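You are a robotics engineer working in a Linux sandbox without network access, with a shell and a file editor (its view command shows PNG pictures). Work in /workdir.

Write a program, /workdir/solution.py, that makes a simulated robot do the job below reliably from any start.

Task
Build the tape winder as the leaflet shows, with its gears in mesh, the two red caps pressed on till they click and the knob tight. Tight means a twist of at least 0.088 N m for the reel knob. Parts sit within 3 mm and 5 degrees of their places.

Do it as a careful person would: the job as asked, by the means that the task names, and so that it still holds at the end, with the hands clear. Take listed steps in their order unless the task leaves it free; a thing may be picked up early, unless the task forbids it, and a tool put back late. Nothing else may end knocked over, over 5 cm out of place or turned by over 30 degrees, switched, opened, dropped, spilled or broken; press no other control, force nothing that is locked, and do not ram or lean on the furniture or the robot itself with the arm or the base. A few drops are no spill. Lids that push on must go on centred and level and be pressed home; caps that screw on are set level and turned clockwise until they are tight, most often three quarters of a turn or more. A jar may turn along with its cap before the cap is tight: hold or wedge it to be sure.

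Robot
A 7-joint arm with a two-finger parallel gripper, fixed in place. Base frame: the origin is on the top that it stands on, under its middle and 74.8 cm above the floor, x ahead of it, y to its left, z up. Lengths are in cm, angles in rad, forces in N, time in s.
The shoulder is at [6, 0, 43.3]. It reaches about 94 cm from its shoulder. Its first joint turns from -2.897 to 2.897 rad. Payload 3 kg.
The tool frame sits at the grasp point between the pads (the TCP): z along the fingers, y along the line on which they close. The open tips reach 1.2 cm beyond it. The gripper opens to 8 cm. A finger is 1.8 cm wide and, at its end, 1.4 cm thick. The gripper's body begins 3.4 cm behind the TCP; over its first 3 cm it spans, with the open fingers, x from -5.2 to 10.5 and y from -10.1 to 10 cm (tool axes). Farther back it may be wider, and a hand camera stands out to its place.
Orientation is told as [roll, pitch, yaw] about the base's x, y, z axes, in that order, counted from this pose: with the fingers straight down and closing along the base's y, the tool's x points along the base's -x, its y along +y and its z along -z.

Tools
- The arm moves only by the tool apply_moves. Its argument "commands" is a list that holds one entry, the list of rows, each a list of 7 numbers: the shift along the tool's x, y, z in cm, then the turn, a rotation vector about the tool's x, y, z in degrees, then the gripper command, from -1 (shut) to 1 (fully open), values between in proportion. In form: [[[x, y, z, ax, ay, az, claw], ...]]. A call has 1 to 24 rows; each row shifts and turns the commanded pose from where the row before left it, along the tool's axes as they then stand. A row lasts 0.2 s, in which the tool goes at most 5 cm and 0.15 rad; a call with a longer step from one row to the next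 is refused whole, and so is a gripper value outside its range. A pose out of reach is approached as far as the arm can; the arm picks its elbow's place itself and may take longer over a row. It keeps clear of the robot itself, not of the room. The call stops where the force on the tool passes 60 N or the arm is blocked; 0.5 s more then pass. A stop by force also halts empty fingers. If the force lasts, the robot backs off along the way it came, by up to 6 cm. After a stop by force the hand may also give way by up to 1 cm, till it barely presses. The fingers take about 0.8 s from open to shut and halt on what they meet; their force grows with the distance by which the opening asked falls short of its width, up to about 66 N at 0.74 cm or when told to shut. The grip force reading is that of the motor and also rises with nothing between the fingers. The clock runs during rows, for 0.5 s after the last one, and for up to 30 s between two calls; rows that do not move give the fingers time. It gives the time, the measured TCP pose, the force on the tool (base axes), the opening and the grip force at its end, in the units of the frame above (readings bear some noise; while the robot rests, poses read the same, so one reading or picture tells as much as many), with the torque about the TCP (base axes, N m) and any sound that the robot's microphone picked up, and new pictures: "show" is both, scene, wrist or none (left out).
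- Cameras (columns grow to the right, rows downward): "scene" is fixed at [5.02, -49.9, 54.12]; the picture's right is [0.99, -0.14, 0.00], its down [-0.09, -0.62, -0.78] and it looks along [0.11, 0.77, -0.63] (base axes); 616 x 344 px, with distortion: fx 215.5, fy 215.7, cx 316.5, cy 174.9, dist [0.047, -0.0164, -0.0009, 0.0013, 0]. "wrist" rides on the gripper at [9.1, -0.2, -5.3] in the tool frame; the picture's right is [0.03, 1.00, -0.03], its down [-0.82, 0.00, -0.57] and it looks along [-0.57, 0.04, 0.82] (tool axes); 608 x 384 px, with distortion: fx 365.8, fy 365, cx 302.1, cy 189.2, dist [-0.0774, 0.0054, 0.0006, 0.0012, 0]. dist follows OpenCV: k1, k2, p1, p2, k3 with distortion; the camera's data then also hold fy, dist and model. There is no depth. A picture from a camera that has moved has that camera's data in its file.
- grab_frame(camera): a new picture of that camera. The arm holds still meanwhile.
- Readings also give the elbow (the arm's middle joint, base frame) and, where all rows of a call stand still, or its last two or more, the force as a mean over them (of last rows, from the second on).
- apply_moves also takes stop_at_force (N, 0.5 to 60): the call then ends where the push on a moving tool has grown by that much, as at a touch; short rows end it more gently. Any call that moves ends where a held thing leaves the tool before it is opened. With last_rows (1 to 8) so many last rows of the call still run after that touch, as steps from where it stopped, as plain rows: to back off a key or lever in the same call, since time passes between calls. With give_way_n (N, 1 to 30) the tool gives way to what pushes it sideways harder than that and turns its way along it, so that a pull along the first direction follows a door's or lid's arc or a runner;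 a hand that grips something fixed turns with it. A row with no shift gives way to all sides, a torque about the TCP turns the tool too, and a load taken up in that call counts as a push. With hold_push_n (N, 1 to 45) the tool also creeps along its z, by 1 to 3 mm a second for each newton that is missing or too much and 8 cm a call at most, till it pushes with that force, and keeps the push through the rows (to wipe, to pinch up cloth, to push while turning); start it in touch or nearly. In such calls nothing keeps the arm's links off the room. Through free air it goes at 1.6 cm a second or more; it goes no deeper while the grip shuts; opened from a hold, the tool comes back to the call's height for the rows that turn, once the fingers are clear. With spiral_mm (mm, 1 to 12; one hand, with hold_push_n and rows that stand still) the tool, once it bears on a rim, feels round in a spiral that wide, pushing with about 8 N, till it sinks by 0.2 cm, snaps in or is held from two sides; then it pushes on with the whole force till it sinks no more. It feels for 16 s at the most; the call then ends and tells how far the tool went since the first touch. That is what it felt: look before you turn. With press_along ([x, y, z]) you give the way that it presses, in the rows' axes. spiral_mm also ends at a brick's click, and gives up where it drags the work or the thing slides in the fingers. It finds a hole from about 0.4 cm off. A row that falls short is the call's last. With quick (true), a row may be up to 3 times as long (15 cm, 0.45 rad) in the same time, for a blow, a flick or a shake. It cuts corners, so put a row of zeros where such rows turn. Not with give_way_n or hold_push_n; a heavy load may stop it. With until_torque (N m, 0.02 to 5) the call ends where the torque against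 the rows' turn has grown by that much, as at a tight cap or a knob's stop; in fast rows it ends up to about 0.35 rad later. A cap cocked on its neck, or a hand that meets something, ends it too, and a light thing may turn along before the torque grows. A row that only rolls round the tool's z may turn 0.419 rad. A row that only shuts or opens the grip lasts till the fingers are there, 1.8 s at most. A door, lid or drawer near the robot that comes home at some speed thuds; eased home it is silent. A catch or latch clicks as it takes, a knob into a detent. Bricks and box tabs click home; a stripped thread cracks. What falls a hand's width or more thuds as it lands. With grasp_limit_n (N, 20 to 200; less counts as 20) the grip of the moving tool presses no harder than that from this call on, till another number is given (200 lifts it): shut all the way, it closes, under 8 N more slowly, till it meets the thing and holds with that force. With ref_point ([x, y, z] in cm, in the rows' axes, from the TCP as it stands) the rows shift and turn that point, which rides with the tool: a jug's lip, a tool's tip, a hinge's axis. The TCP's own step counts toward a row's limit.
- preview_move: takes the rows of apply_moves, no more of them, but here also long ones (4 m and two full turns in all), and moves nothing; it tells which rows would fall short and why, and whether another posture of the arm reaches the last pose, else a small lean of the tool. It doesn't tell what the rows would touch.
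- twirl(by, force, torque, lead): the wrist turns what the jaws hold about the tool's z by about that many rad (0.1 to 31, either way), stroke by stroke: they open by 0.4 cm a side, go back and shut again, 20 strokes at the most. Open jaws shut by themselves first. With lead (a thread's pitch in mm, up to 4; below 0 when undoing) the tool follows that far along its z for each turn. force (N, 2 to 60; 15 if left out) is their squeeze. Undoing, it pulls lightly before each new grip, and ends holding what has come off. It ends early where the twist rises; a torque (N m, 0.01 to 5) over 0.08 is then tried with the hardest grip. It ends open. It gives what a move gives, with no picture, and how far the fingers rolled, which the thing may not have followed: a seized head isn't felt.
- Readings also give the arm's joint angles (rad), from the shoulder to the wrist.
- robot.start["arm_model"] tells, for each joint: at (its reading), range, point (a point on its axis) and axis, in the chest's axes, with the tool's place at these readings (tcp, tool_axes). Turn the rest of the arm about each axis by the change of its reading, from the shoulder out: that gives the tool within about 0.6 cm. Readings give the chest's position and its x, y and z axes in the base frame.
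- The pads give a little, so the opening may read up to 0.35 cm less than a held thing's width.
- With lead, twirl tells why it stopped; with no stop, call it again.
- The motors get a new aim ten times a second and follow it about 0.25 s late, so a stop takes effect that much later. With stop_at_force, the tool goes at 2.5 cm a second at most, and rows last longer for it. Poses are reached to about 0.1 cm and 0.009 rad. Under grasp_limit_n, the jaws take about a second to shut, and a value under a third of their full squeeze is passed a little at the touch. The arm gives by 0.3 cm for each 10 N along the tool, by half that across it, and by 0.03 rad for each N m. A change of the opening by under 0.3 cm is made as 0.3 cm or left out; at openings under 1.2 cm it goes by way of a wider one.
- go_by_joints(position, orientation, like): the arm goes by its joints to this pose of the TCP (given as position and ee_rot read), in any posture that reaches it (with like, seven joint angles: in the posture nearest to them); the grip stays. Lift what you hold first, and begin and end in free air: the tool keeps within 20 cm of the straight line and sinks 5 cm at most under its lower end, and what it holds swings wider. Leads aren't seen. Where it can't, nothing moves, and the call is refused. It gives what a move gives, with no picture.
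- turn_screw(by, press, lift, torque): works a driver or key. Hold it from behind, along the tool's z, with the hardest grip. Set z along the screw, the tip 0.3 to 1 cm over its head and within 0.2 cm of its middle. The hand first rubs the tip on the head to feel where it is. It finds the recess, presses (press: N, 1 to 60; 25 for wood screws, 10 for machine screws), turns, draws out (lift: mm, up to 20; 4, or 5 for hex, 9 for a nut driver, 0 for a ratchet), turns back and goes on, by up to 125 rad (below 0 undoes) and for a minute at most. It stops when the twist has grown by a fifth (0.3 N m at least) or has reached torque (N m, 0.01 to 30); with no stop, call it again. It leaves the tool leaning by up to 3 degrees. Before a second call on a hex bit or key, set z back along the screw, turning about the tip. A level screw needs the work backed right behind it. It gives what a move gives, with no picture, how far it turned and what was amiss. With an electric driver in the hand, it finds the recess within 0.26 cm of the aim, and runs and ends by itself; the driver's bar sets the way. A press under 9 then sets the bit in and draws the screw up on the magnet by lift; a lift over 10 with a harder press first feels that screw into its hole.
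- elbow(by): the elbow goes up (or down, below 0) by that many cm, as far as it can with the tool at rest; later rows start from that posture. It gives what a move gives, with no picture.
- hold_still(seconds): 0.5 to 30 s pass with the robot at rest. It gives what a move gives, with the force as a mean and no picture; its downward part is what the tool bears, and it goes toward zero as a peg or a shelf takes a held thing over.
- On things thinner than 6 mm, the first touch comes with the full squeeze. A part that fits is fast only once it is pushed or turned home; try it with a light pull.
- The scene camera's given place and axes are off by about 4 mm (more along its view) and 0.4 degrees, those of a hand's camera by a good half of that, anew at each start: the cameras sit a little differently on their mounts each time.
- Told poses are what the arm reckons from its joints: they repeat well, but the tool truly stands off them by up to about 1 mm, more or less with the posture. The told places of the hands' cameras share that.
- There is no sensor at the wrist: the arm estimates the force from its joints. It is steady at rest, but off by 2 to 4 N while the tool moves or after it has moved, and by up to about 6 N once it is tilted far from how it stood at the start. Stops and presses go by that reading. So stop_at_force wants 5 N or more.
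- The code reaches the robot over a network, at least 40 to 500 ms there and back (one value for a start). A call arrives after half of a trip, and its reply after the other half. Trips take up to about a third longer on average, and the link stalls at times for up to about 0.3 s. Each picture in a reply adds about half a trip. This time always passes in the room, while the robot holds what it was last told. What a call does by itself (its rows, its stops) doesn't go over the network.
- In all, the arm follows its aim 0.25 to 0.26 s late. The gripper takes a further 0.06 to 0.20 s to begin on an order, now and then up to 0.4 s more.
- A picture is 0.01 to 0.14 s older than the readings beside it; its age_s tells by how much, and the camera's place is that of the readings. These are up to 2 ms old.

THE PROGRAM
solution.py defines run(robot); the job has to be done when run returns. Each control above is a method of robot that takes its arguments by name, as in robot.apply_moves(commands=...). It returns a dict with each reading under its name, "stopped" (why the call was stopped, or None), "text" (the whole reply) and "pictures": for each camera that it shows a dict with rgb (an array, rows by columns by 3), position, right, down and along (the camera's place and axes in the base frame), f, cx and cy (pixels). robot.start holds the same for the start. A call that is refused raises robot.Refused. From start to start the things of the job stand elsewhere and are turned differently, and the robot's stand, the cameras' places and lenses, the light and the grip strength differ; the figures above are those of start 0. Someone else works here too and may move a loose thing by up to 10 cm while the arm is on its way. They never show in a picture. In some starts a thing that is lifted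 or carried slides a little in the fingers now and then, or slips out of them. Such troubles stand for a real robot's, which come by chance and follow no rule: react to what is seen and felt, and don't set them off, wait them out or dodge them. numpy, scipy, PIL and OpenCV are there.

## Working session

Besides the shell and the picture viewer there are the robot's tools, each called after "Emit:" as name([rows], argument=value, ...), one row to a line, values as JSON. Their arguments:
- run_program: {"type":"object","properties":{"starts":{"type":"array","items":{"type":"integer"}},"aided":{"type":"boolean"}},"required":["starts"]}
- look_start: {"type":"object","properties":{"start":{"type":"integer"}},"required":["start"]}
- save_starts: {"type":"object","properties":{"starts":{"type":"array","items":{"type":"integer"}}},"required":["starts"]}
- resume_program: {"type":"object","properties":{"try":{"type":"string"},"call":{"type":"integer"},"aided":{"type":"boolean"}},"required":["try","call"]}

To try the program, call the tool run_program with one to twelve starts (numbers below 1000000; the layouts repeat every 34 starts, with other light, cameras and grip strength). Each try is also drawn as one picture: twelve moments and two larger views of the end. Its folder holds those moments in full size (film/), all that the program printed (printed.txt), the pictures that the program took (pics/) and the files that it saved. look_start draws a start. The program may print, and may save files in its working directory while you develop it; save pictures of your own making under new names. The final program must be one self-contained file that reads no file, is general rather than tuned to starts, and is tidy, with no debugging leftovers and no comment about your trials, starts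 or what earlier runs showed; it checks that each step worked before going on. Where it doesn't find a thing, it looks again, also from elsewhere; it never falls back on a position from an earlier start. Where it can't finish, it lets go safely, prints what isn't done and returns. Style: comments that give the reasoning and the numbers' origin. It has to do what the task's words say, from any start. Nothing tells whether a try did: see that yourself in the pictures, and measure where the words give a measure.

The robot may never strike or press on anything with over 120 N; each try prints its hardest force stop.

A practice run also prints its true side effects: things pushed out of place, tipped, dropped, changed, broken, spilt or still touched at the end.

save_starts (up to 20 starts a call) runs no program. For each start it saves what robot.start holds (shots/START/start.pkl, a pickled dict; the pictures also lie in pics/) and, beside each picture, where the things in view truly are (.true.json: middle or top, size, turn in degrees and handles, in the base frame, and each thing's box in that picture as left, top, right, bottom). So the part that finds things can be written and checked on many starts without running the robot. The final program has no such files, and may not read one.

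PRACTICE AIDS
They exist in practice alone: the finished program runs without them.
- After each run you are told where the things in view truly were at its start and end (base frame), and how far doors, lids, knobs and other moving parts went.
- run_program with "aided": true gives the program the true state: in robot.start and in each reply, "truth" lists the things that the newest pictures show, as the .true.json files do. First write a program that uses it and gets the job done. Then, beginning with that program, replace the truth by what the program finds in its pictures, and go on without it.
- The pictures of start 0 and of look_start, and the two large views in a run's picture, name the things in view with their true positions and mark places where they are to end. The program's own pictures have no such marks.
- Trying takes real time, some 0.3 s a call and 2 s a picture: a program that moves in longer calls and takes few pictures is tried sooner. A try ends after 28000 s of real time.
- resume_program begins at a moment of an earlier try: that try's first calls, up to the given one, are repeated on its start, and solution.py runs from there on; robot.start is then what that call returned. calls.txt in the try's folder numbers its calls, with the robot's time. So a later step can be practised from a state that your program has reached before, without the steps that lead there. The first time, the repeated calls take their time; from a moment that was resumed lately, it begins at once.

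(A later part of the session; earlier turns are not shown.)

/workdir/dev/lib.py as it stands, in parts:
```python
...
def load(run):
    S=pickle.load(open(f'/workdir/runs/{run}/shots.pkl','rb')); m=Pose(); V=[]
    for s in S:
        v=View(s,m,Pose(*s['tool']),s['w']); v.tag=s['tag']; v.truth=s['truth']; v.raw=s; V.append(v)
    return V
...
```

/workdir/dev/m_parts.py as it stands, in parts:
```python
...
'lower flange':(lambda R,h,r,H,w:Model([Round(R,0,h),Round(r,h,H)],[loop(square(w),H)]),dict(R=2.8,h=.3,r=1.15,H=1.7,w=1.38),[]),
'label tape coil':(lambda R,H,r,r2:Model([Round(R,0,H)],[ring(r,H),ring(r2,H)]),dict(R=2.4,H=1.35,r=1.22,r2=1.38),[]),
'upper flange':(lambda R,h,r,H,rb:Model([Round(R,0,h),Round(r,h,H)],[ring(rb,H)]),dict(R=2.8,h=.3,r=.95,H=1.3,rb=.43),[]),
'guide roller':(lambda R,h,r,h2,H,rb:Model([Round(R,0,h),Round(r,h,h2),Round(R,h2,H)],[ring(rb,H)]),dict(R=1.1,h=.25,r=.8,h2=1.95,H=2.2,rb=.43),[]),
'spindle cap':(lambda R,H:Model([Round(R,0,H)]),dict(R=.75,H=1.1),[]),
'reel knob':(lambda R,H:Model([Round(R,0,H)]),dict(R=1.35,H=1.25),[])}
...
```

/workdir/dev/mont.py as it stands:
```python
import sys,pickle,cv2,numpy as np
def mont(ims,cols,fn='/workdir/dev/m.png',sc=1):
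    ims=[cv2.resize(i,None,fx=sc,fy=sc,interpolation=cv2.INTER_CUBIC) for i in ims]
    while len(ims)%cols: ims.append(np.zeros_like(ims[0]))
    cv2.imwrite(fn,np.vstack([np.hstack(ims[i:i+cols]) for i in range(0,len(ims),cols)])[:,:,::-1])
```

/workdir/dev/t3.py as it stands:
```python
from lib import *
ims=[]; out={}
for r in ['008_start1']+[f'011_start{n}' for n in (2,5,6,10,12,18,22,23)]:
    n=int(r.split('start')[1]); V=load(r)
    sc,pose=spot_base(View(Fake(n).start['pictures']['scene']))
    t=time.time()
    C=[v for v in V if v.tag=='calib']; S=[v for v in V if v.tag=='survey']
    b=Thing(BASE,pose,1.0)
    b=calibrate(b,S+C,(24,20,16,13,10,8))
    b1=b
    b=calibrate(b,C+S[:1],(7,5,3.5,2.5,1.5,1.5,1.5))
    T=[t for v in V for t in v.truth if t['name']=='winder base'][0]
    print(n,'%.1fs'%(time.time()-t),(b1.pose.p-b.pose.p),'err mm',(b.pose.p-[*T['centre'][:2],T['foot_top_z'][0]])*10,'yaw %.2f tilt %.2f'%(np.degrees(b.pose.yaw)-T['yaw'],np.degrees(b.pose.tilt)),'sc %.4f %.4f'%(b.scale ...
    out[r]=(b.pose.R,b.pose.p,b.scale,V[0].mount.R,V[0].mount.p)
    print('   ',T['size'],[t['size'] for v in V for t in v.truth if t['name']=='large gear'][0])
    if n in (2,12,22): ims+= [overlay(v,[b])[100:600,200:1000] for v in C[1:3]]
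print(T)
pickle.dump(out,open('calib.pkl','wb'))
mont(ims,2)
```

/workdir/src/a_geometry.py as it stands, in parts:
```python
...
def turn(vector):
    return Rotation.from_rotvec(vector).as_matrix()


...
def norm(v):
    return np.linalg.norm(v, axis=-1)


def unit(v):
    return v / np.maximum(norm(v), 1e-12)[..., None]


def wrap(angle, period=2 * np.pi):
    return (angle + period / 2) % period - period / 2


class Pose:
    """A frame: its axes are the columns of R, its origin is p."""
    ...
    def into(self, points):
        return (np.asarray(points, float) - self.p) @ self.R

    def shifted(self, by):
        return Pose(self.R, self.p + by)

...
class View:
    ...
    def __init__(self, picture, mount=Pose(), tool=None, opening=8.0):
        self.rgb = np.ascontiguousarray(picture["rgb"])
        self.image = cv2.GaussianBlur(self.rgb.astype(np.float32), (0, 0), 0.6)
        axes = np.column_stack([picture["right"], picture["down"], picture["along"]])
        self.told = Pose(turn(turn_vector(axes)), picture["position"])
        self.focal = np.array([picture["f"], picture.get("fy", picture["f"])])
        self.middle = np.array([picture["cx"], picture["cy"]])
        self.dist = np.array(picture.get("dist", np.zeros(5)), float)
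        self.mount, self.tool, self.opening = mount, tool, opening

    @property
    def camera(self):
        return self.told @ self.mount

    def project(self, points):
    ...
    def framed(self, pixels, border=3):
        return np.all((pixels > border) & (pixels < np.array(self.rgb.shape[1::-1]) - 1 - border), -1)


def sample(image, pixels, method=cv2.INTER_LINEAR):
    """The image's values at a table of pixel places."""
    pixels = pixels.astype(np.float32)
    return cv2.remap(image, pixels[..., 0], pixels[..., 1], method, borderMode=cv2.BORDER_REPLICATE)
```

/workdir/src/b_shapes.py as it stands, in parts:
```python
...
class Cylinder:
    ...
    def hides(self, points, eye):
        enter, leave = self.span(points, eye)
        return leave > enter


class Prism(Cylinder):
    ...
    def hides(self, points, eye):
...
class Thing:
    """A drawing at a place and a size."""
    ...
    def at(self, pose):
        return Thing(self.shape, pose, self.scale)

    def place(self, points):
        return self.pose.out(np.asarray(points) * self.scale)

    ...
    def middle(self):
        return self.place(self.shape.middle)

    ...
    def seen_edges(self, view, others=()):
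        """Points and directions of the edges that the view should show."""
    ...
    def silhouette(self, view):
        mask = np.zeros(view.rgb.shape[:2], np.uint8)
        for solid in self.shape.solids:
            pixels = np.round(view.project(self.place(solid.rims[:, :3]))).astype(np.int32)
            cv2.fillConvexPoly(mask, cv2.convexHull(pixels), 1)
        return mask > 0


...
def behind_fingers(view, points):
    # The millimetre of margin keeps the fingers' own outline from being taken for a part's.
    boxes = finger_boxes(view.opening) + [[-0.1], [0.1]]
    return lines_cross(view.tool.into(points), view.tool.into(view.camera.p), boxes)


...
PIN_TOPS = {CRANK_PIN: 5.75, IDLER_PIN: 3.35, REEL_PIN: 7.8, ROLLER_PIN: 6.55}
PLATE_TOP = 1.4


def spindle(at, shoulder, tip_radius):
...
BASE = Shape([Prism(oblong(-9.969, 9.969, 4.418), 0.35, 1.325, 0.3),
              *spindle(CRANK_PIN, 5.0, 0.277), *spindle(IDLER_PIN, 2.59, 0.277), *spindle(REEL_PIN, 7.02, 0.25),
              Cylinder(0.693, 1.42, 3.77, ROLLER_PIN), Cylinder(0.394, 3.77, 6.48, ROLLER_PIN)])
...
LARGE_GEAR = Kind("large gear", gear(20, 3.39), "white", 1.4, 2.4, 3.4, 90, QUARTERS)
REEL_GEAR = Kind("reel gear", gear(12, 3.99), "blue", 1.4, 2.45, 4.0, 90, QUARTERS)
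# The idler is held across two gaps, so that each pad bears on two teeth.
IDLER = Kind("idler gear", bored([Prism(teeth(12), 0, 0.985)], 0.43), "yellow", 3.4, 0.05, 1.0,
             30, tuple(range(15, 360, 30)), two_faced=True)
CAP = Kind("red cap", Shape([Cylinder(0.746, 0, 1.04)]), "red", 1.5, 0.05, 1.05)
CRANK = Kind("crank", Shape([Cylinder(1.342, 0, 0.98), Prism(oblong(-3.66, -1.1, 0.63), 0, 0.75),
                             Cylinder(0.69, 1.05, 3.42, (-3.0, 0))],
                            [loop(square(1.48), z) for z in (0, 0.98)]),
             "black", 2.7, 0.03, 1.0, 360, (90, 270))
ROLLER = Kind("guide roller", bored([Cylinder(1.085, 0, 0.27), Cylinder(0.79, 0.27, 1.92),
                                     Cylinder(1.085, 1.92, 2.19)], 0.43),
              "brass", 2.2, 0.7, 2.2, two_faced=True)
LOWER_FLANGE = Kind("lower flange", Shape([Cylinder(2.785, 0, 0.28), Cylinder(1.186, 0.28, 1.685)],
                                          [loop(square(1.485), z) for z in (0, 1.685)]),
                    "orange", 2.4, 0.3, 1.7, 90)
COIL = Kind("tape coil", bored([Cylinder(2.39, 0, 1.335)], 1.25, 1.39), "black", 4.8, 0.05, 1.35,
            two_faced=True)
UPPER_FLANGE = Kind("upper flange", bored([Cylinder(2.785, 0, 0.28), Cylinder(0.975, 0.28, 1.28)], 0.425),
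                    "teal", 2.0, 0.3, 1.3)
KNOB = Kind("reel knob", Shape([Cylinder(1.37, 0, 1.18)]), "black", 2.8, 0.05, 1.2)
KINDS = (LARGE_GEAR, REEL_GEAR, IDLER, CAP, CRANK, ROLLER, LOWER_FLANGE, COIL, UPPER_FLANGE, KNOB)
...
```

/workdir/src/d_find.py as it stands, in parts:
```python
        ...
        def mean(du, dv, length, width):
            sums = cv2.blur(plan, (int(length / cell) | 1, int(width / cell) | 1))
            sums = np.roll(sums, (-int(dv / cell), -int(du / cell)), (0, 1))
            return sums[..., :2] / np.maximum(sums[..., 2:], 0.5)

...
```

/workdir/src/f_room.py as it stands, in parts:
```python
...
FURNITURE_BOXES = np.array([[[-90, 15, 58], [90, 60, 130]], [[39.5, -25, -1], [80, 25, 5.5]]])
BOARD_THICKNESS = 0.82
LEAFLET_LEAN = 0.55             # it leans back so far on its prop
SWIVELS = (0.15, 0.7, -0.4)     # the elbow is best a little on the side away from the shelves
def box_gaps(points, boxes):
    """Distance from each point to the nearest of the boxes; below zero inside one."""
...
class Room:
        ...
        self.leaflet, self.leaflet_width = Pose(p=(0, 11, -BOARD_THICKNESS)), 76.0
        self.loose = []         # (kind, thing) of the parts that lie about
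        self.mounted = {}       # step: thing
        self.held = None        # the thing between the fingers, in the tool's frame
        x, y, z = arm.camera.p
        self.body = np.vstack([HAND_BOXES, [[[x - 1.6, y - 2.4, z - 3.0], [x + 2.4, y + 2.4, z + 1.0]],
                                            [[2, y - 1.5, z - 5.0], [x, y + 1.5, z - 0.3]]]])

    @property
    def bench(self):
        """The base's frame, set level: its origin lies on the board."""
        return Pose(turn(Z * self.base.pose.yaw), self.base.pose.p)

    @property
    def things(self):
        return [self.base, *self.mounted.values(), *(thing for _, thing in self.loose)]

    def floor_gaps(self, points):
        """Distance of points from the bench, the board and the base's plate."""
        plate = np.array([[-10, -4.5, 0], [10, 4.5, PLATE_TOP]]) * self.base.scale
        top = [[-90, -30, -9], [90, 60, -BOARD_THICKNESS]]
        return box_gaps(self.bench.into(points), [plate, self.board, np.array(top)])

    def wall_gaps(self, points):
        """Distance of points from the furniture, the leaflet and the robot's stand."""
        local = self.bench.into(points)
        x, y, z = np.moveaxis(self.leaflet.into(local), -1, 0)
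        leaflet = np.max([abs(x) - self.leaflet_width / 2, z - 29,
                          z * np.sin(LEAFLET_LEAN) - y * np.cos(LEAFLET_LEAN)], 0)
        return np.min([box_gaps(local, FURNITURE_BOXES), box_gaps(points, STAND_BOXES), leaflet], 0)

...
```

View /workdir/dev/m.png

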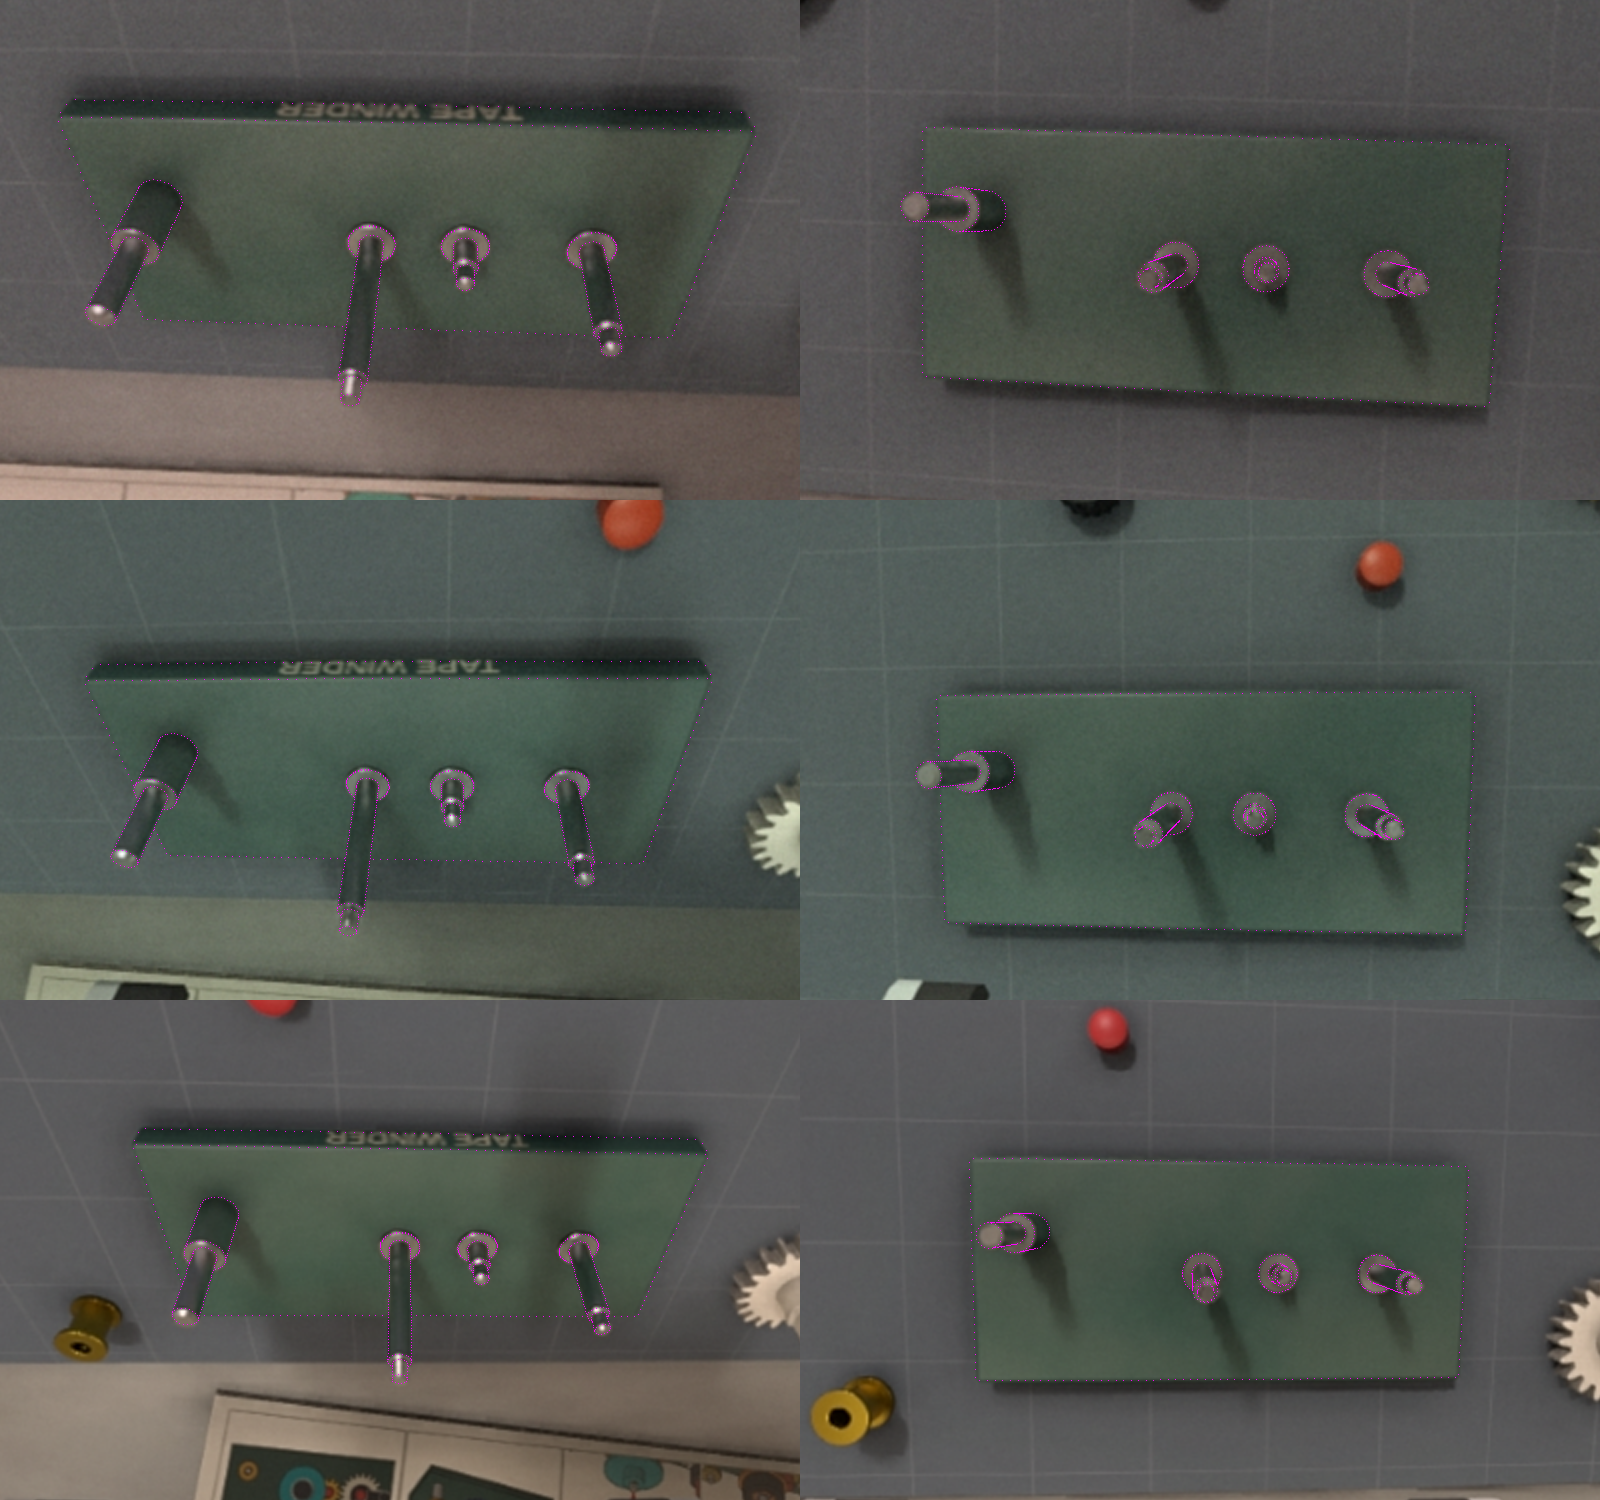

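```bash
cd /workdir/dev && sed -i 's/b=calibrate(b,C+S\[:1\],/b=calibrate(b,C+S,/; s/^    print(.   .,T.*$/    pass/' t3.py && python3 t3.py
```

```text
1 1.3s [ 0.   -0.   -0.01] err mm [-0.66 -0.39 -0.4 ] yaw -0.23 tilt 0.09 sc 1.0126 1.0150 [ 2.   -0.98 -2.16] [-0.29  0.03  0.  ] [0.57 0.57 0.58 0.59 0.6  0.62]
2 1.3s [ 0.   -0.    0.01] err mm [-0.22  0.34  0.18] yaw -0.10 tilt 0.11 sc 0.9919 0.9950 [ 0.42  0.42 -1.12] [ 0.01 -0.15  0.02] [0.54 0.55 0.51 0.5  0.56 0.57]
5 1.4s [-0.   -0.01 -0.01] err mm [ 0.4   0.54 -0.33] yaw 0.11 tilt 0.04 sc 1.0034 1.0050 [-1.94  0.21  6.27] [-0.1   0.11  0.03] [0.59 0.63 0.59 0.66 0.66 0.65]
6 1.3s [-0.   -0.01 -0.01] err mm [-0.1  -0.31  0.73] yaw 0.32 tilt 0.06 sc 1.0763 1.0800 [-0.76  1.1   0.03] [-0.12 -0.15 -0.14] [0.62 0.6  0.58 0.55 0.63 0.63]
10 1.3s [-0.   -0.    0.01] err mm [ 0.57 -0.01 -0.56] yaw -0.20 tilt 0.06 sc 0.9432 0.9450 [ 1.52 -0.21 -4.06] [-0.31  0.24  0.2 ] [0.57 0.63 0.6  0.63 0.64 0.66]
12 1.3s [-0.   -0.01  0.01] err mm [-0.37 -0.07  0.33] yaw 0.32 tilt 0.06 sc 1.0016 1.0050 [ 0.99 -3.11  2.1 ] [ 0.07 -0.05  0.03] [0.54 0.55 0.53 0.57 0.57 0.54]
18 1.3s [-0.01 -0.01 -0.01] err mm [-0.15 -0.42  0.17] yaw -0.53 tilt 0.06 sc 1.0271 1.0300 [ 1.49 -1.63  2.75] [-0.42  0.42  0.12] [0.59 0.6  0.59 0.54 0.62 0.63]
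22 0.9s [-0.    0.01 -0.01] err mm [ 0.19  0.45 -0.78] yaw -0.01 tilt 0.13 sc 0.9343 0.9350 [-1.09 -0.86 -0.07] [0.16 0.24 0.19] [0.54 0.53 0.49]
23 1.2s [ 0.   -0.01 -0.02] err mm [-0.32  0.46  0.8 ] yaw 0.41 tilt 0.02 sc 1.0101 1.0100 [-1.56  3.15  1.5 ] [-0.02  0.37 -0.22] [0.59 0.5  0.54 0.61 0.62 0.58]
{'name': 'winder base', 'centre': [54.6, 19.4, 4.7], 'size': [20.2, 9.1, 7.9], 'yaw': 9.0, 'tilt': 0, 'foot_top_z': [0.7, 8.6]}
```

```bash
cd /workdir/dev && cat >> lib.py <<'E'
NAMES={'large gear':LARGE_GEAR,'idler gear':IDLER,'reel gear':REEL_GEAR,'crank':CRANK,'lower flange':LOWER_FLANGE,'label tape coil':COIL,'upper flange':UPPER_FLANGE,'guide roller':ROLLER,'spindle cap':CAP,'reel knob':KNOB}
def truths(V,sc):
    D={}
    for v in V:
        for t in v.truth or []:
            if t['name'] in NAMES and not any(k[0]==t['name'] and norm(np.array(k[1])-t['centre'])<1 for k in D): D[t['name'],tuple(t['centre'])]=t
    out=[]
    for t in D.values():
        k=NAMES[t['name']]; P=Pose(turn(Z*np.radians(t['yaw'])),t['centre']); P.p=P.out(-k.shape.middle*sc)
        out.append((k,Thing(k.shape,P,sc),t))
    return sorted(out,key=lambda o:KINDS.index(o[0]))
def calibrated(r):
    V=load(r); R,p,s,mR,mp=pickle.load(open('/workdir/dev/calib.pkl','rb'))[r]; V[0].mount.R,V[0].mount.p=mR,mp
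    return V,Thing(BASE,Pose(R,p),s)
RUNS=list(pickle.load(open('/workdir/dev/calib.pkl','rb')))
E
cat > t4.py <<'E'
from lib import *
import collections
D=collections.defaultdict(list)
for r in RUNS:
    V,b=calibrated(r); S=V[:6]
    g=np.dstack([*np.meshgrid(np.arange(-29,29),np.arange(-18,8)),np.zeros((26,58))]); 
    cols=[]
    for v in S:
        px=v.project(b.pose.out(g)); cols.append(sample(v.image,px)[v.framed(px)])
    board=np.median(np.vstack(cols),0); print(r,board,np.array([np.median(c) for c in cols]).round())
    px=S[3].project(b.pose.out([[[u,-22,-.8] for u in range(-15,15)]])); 
    def feat(c): 
        c=np.log((c+12)/(board+12)); x,y=c[...,0]-c[...,1]/2-c[...,2]/2,(c[...,1]-c[...,2])*.866
        return np.median(c.mean(-1)),np.median(np.hypot(x,y)),np.degrees(np.arctan2(np.median(y),np.median(x)))
    D['table'].append(feat(sample(S[3].image,px)))
    px=S[0].project(b.place([[[u,3,1.4] for u in range(-9,9)]])); D['base'].append(feat(sample(S[0].image,px)))
    for k,t,_ in truths(S,b.scale):
        c=np.vstack([v.image[cv2.erode(t.silhouette(v).astype(np.uint8),np.ones((3,3)))>0] for v in S if v.framed(v.project(t.middle),20) and not behind_fingers(v,t.middle[None])[0]] or [np.zeros((1,3))])
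        D[k.name].append(feat(c))
for k,x in D.items():
    x=np.array(x); print(k,'\n  l',x[:,0],'\n  s',x[:,1],'\n  h',x[:,2].round())
E
python3 t4.py
```

```text
008_start1 [105.32 112.52 107.81] [113. 107. 112. 103. 105. 124.]
011_start2 [88.03 87.25 84.6 ] [83. 81. 90. 92. 89. 86.]
011_start5 [114.48 114.78 111.51] [115. 106. 109. 123. 119. 115.]
011_start6 [ 88.45  94.04 100.5 ] [92. 91. 89. 99. 90. 95.]
011_start10 [ 91.67  93.21 100.38] [100.  88.  95.  95.  93.  94.]
011_start12 [78.76 90.46 85.95] [87. 77. 81. 87. 91. 84.]
011_start18 [84.37 97.77 92.78] [91. 89. 89. 89. 89. 95.]
011_start22 [91.19 91.62 91.68] [89. 90. 92. 93. 99. 92.]
011_start23 [100.31 118.39 119.79] [120. 113.  98. 106. 110. 122.]
table 
  l [0.28 0.36 0.24 0.39 0.32 0.2  0.3  0.4  0.25] 
  s [0.12 0.11 0.13 0.1  0.11 0.14 0.11 0.14 0.12] 
  h [28.  7. 22. 21. 26. 35. 27. 29. 23.]
base 
  l [ 0.09  0.04 -0.06  0.03 -0.1   0.14  0.02  0.05  0.09] 
  s [0.1  0.09 0.12 0.14 0.16 0.07 0.1  0.15 0.12] 
  h [ 99.  85.  91.  94.  79. 113. 103.  87. 100.]
large gear 
  l [0.31 0.5  0.35 0.44 0.27 0.57 0.5  0.53 0.3 ] 
  s [0.16 0.16 0.19 0.17 0.16 0.17 0.15 0.2  0.17] 
  h [30. 22. 30. 34. 32. 30. 30. 32. 25.]
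reel gear 
  l [-0.5  -0.27 -0.39 -0.36 -0.59 -0.21 -0.35 -0.37 -0.58] 
  s [0.65 0.66 0.83 0.7  0.63 0.5  0.63 0.64 0.67] 
  h [-137. -142. -154. -142. -143. -142. -145. -147. -147.]
idler gear 
  l [ 0.02  0.23 -0.05  0.07 -0.05  0.22  0.2   0.24 -0.07] 
  s [1.2  1.14 1.42 1.41 1.02 1.22 1.01 1.17 1.23] 
  h [52. 48. 47. 52. 49. 47. 47. 47. 47.]
red cap 
  l [-0.36 -0.31 -0.04 -0.09 -0.19 -0.22 -0.28 -0.15 -0.26 -0.28 -0.06 -0.05 -0.15 -0.09 -0.13 -0.09 -0.2  -0.18] 
  s [1.36 1.32 1.05 1.02 1.01 1.02 1.15 1.13 0.82 0.83 0.96 0.97 0.86 0.86 0.98 0.97 0.89 0.88] 
  h [23. 23. -1. -1. 12. 12. 16. 16.  7.  7. 14. 14.  3.  3.  2.  1. -5. -6.]
crank 
  l [-0.66 -0.65 -0.84 -0.71 -0.71 -0.82 -0.75 -0.75 -0.76] 
  s [0.09 0.07 0.1  0.08 0.08 0.07 0.06 0.1  0.1 ] 
  h [10. -2. 22. 22. 25.  6.  6. 22. 13.]
guide roller 
  l [-0.38 -0.11 -0.36 -0.2  -0.62 -0.23 -0.13 -0.33 -0.27] 
  s [1.22 0.99 1.04 1.17 1.28 1.19 1.   1.15 1.13] 
  h [43. 41. 40. 46. 49. 45. 45. 50. 45.]
lower flange 
  l [-0.13 -0.13 -0.39 -0.1   0.03 -0.2   0.03 -0.01 -0.08] 
  s [1.72 1.76 1.87 1.04 0.99 1.8  1.01 1.49 1.14] 
  h [41. 39. 42. 29. 22. 44. 28. 37. 34.]
tape coil 
  l [-0.44 -0.4  -0.61 -0.5  -0.54 -0.59 -0.39 -0.48 -0.62] 
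  s [0.13 0.1  0.13 0.1  0.11 0.13 0.09 0.13 0.12] 
  h [18.  8. 24. 23. 23. 24. 18. 23. 17.]
upper flange 
  l [-0.01  0.03 -0.07  0.04  0.07  0.14 -0.02  0.07 -0.07] 
  s [0.86 1.26 0.81 0.69 0.43 0.92 0.72 0.9  0.88] 
  h [-176. -176. -178.  177.  170. -172.  176. -179. -177.]
reel knob 
  l [-0.45 -0.45 -0.53 -0.53 -0.71 -0.57 -0.54 -0.55 -0.66] 
  s [0.11 0.09 0.12 0.09 0.08 0.1  0.09 0.11 0.1 ] 
  h [13.  2. 25. 19. 26. 22. 14. 20. 11.]
```

```bash
cd /workdir/dev && cat > t4b.py <<'E'
s=open('t4.py').read()
s=s.replace("c=np.log((c+12)/(board+12)); x,y","c=(c+5)/(board+5); x,y").replace("np.median(c.mean(-1)),np.median(np.hypot(x,y))","np.median(c.max(-1)),np.median(np.hypot(x,y)/c.max(-1))").replace("print(r,board,","(")
exec(s)
E
python3 t4b.py | grep -A3 -E "table|base|gear|cap|roller|flange"
```

```text
table 
  l [1.45 1.58 1.4  1.61 1.5  1.35 1.47 1.66 1.4 ] 
  s [0.12 0.11 0.13 0.1  0.11 0.14 0.11 0.14 0.12] 
  h [26.  7. 20. 20. 25. 34. 26. 28. 20.]
base 
  l [1.18 1.1  1.02 1.12 0.98 1.21 1.1  1.16 1.19] 
  s [0.1  0.09 0.12 0.13 0.15 0.07 0.1  0.14 0.12] 
  h [ 99.  86.  93.  95.  80. 113. 104.  88. 100.]
large gear 
  l [1.52 1.88 1.63 1.76 1.47 2.04 1.86 1.96 1.53] 
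  s [0.15 0.15 0.17 0.16 0.16 0.16 0.15 0.19 0.16] 
  h [29. 21. 28. 32. 31. 27. 27. 30. 23.]
reel gear 
  l [0.9  1.11 1.02 1.08 0.79 1.08 1.03 1.03 0.78] 
  s [0.51 0.5  0.56 0.52 0.5  0.41 0.48 0.49 0.51] 
  h [-132. -137. -146. -136. -138. -139. -139. -141. -142.]
idler gear 
  l [1.8  2.13 1.89 1.97 1.47 2.25 1.98 2.18 1.62] 
  s [0.68 0.66 0.72 0.72 0.63 0.68 0.61 0.66 0.67] 
  h [47. 40. 38. 44. 43. 38. 40. 40. 39.]
red cap 
  l [1.71 1.73 2.05 1.89 1.67 1.63 1.62 1.91 1.34 1.36 1.84 1.89 1.59 1.66 1.77 1.81 1.55 1.53] 
  s [0.74 0.73 0.67 0.67 0.65 0.66 0.7  0.69 0.59 0.59 0.64 0.64 0.61 0.6  0.65 0.65 0.61 0.61] 
  h [13. 13. -0. -0.  7.  7.  9.  9.  4.  4.  9.  9.  2.  2.  1.  1. -3. -3.]
--
guide roller 
  l [1.25 1.5  1.15 1.43 0.96 1.41 1.42 1.14 1.33] 
  s [0.69 0.61 0.64 0.67 0.72 0.68 0.62 0.68 0.66] 
  h [35. 32. 31. 38. 41. 35. 37. 42. 38.]
lower flange 
  l [2.09 2.3  1.69 1.63 1.96 2.11 1.94 2.34 1.82] 
  s [0.77 0.78 0.79 0.64 0.63 0.78 0.63 0.74 0.66] 
  h [26. 24. 26. 19. 14. 30. 18. 24. 24.]
--
upper flange 
  l [1.4  1.66 1.27 1.37 1.37 1.71 1.31 1.52 1.28] 
  s [0.59 0.72 0.58 0.52 0.36 0.6  0.53 0.62 0.6 ] 
  h [-175. -173. -177.  175.  168. -168.  175. -178. -176.]
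```

```bash
cd /workdir && cat >> src/d_find.py <<'E'
def plan(views, layers, points, hiders=()):
    """The mean of what the views show at a table of points; `layers` holds an image for each view."""
    total, count = 0, 1e-6
    for view, layer in zip(views, layers):
        pixels = view.project(points)
        shown = view.framed(pixels)
        shown[shown] = ~behind_fingers(view, points[shown])
        for thing in hiders:
            shown[shown] = ~thing.hides(points[shown], view.camera.p)
        total = total + np.atleast_3d(sample(layer, pixels)) * shown[..., None]
        count = count + shown[..., None]
    return np.float32(total / count), count[..., 0] > 0.5


def grid(xs, ys, z):
    return np.dstack([*np.meshgrid(xs, ys), np.full((len(ys), len(xs)), z)])


def measure_board(views, bench):
    """The board's low and high corner in the base's frame, and its colour. Its edges lie where its
    blue gives way most sharply to the bench's warm grey."""
    images = [view.image for view in views]
    colours, shown = plan(views, images, bench.out(grid(np.arange(-28, 29), np.arange(-17, 8), 0)))
    board_colour, reaches = np.median(colours[shown], 0), []
    for side, expected, half in ((np.pi, 32, 12), (-np.pi / 2, 14.4, 28), (0, 32, 12), (np.pi / 2, 14.4, 28)):
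        outward = expected + np.arange(-3.5, 3.5, 0.1)
        frame = bench @ Pose(turn(Z * side), BOARD_MIDDLE)
        colours, shown = plan(views, images, frame.out(grid(outward, np.arange(-half, half, 0.5), 0)))
        warmth = np.log(colours + 10) @ [1.3, 0, -1]
        steps = np.clip(warmth[:, 4:] - warmth[:, :-4], -0.2, 0.2) * shown[:, 4:] * shown[:, :-4]
        reaches.append(outward[2 + steps.sum(0).argmax()])
    return BOARD_MIDDLE + [[-reaches[0], -reaches[1], -BOARD_THICKNESS], [*reaches[2:], 0]], board_colour


def measure_leaflet(views, bench):
    """The middle of the sheet's lower edge in the base's frame, and how clearly it shows: it is a
    bright margin behind a line of shadow, at least 38 cm long."""
    cell = 0.2
    us, vs = np.arange(-50, 50, cell), np.arange(10.4, 40, cell)
    colours, shown = plan(views, [view.image for view in views], bench.out(grid(us, vs, -0.26)))
    layers = np.float32(np.dstack([np.log(colours[..., 0] + 10), shown]))
    best = (-1, None)
    for yaw in np.radians(np.arange(-26, 26, 0.5)):
        points = Pose(turn(Z * yaw)).out(grid(np.arange(-45, 45), np.arange(2, 30, cell), -BOARD_THICKNESS))
        light, seen = sample(layers, (points[..., :2] - [us[0], vs[0]]) / cell).transpose(2, 0, 1)
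        steps = np.clip(light[3:] - light[:-3], -0.3, 0.3) * (seen[3:] * seen[:-3] > 0.99)
        # The printed lines farther up the sheet are steps too, but there is no bare bench before them.
        bare = np.roll(cv2.blur(abs(steps), (1, 11)), 11, 0)
        score = cv2.blur(steps - bare, (43, 1))
        k = np.unravel_index(score.argmax(), score.shape)
        if score[k] > best[0]:
            best = (score[k], Pose(turn(Z * yaw), points[k]))
    return best


# In degrees, with the board taken as grey. From light to light they stray by up to 12.
HUES = {"red": 5, "orange": 22, "brass": 36, "yellow": 42, "teal": 182, "blue": 221}


def likeness(view, colour, board_colour):
    """How much each pixel looks like that colour, from 0 to 1."""
    if colour not in view.likenesses:
        rgb = (view.image + 5) / (board_colour + 5)
        chroma = rgb @ np.exp(2j * np.pi / 3 * np.arange(3)) / rgb.max(-1)
        vivid = np.clip((abs(chroma) - 0.22) / 0.12, 0, 1)
        if colour in HUES:
            like = vivid * np.clip((24 - abs(wrap(np.angle(chroma, deg=True) - HUES[colour], 360))) / 8, 0, 1)
        else:
            # Black and white are judged against some 10 cm round about, which takes out the arm's shadow.
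            grey = view.image.mean(-1)
            size = int(10 * view.focal[0] / max(view.camera.p[2], 10) / 4) | 1
            ground = cv2.resize(cv2.medianBlur(np.uint8(grey[::4, ::4]), size), grey.shape[::-1])
            contrast = np.log((grey + 10) / (ground + 10.0))
            like = (1 - vivid) * np.clip((contrast - 0.05 if colour == "white" else -contrast - 0.15) / 0.25, 0, 1)
        view.likenesses[colour] = np.float32(like)
    return view.likenesses[colour]


def edge_bearings(image):
    """Each pixel's edge as a complex number: its size tells how distinct the edge is, and its angle
    is twice the bearing along it, so that it doesn't matter which side is the brighter."""
    slopes = (cv2.Sobel(image, -1, 1, 0) + 1j * cv2.Sobel(image, -1, 0, 1)) / 4
    return -(slopes ** 2).sum(-1) / ((abs(slopes) ** 2).sum(-1) + 12.0 ** 2)


def patch_weights(thing, view):
    """Weights that sum to 1 over a thing's silhouette, and to -1 over a band of 5 mm round it."""
    inside = thing.silhouette(view)
    size = int(view.focal[0] / norm(thing.middle - view.camera.p)) | 1
    band = (cv2.dilate(np.uint8(inside), np.ones((size, size))) > 0) & ~inside
    return np.float32(inside / max(inside.sum(), 1) - band / max(band.sum(), 1))


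def slide(thing, views, features, shifts):
    """The thing at that one of the shifts where its edges and its patch of colour match the views
    best, and how well they do."""
    score = 0
    for view, feature in zip(views, features):
        points, directions = thing.seen_edges(view)
        if len(points) < 10:
            continue
        pixels = view.project(points)
        bearings = (unit(view.project(points + 0.01 * directions) - pixels) @ [1, 1j]) ** 2 / len(points)
        template = np.zeros(feature.shape, np.float32)
        template[..., 2] = 0.5 * patch_weights(thing, view)
        columns, rows = np.round(pixels).astype(int).T
        np.add.at(template[..., :2], (rows, columns), np.c_[bearings.real, bearings.imag])
        moves = view.project(thing.middle + shifts) - view.project(thing.middle)
        pad = int(abs(moves).max()) + 2
        x, y, w, h = cv2.boundingRect(np.uint8(template[..., 2] != 0))
        window = cv2.getRectSubPix(feature, (w + 2 * pad, h + 2 * pad), (x + (w - 1) / 2, y + (h - 1) / 2))
        score = score + sample(cv2.matchTemplate(window, template[y:y + h, x:x + w], cv2.TM_CCORR),
                               (moves + pad)[None])[0]
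    return np.max(score), thing.at(thing.pose.shifted(shifts[np.argmax(score)]))


E
python3 - <<'E'
p='/workdir/src/a_geometry.py'; s=open(p).read()
s=s.replace("        self.mount, self.tool, self.opening = mount, tool, opening\n","        self.mount, self.tool, self.opening = mount, tool, opening\n        self.likenesses = {}\n")
open(p,'w').write(s)
p='/workdir/src/f_room.py'; s=open(p).read()
s=s.replace("BOARD_THICKNESS = 0.82\n","",1)
s=s.replace('''    def floor_gaps(self, points):
        """Distance of points from the bench, the board and the base's plate."""
        plate = np.array([[-10, -4.5, 0], [10, 4.5, PLATE_TOP]]) * self.base.scale
        top = [[-90, -30, -9], [90, 60, -BOARD_THICKNESS]]
        return box_gaps(self.bench.into(points), [plate, self.board, np.array(top)])
''','''    @property
    def floors(self):
        """The bench, the board and the base's plate as boxes."""
        return np.array([[[-90, -30, -9], [90, 60, -BOARD_THICKNESS]], self.board,
                         np.array([[-10, -4.5, 0], [10, 4.5, PLATE_TOP]]) * self.base.scale])

    def floor_gaps(self, points):
        return box_gaps(self.bench.into(points), self.floors)

    def floor_under(self, points):
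        """The height of what lies under the points."""
        flat = self.bench.into(points)[..., :2]
        return self.base.pose.p[2] + np.max([np.where(((flat > low[:2]) & (flat < high[:2])).all(-1), high[2],
                                                      -BOARD_THICKNESS) for low, high in self.floors], 0)
''')
open(p,'w').write(s)
p='/workdir/src/b_shapes.py'; s=open(p).read()
s=s.replace("PLATE_TOP = 1.4\n","PLATE_TOP = 1.4\nBOARD_MIDDLE, BOARD_THICKNESS = np.array([0, -4.8, 0]), 0.82\n")
open(p,'w').write(s)
E
cd dev; cat > t5.py <<'E'
from lib import *
for r in RUNS:
    V,b=calibrated(r); S=V[:6]; n=int(r.split('start')[1]); bench=Pose(turn(Z*b.pose.yaw),b.pose.p)
    t=time.time(); bd,col=measure_board(S,bench); 
    T={t['name']:t for v in V for t in v.truth}
    w=T['work board']; c=bench.into(w['centre']); l=T['leaflet']; lp=Pose(turn(Z*np.radians(l['yaw'])),l['centre'])
    sc,P=measure_leaflet(V[:12],bench)
    print(n,(bd-[c-np.array(w['size'])/2,c+np.array(w['size'])/2])[:,:2].ravel(),'leaf %.3f'%sc,P.into(bench.into(lp.out([0,-l['size'][1]/2,0])))[:2],round(np.degrees(P.yaw+bench.yaw)-l['yaw'],1),P.p,'%.1fs'%(time.time()-t))
E
python3 t5.py
```

```text
1 [ 0.07  0.07 -0.13 -0.13] leaf 0.272 [-0.98  0.42] -0.2 [-4.23 14.84 -0.82] 0.5s
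2 [ 0.03  0.04 -0.07 -0.06] leaf 0.248 [-1.41  0.52] -0.1 [ 7.68 18.54 -0.82] 0.5s
5 [ 0.04  0.13  0.04 -0.07] leaf 0.252 [-1.18  0.43] 0.1 [ 8.11 19.1  -0.82] 0.4s
6 [ 0.05  0.12 -0.05 -0.08] leaf 0.244 [-1.5   0.44] 0.3 [ 5.63 18.47 -0.82] 0.5s
10 [ 0.09  0.09  0.09 -0.01] leaf 0.228 [-2.2   0.31] 0.8 [ 5.87 18.07 -0.82] 0.5s
12 [ 0.02  0.11 -0.08  0.01] leaf 0.258 [-1.06  0.47] 0.3 [ 4.28 18.15 -0.82] 0.5s
18 [ 0.1  -0.02  0.   -0.12] leaf 0.277 [0.15 0.36] -1.0 [ 8.68 12.23 -0.82] 0.6s
22 [ 0.11 -0.08  0.01 -0.18] leaf 0.239 [0.78 0.29] -0.0 [-10.1   17.36  -0.82] 0.5s
23 [ 0.09  0.27 -0.01 -0.03] leaf 0.266 [-1.49  0.3 ] 0.4 [-8.8  11.76 -0.82] 0.4s
```

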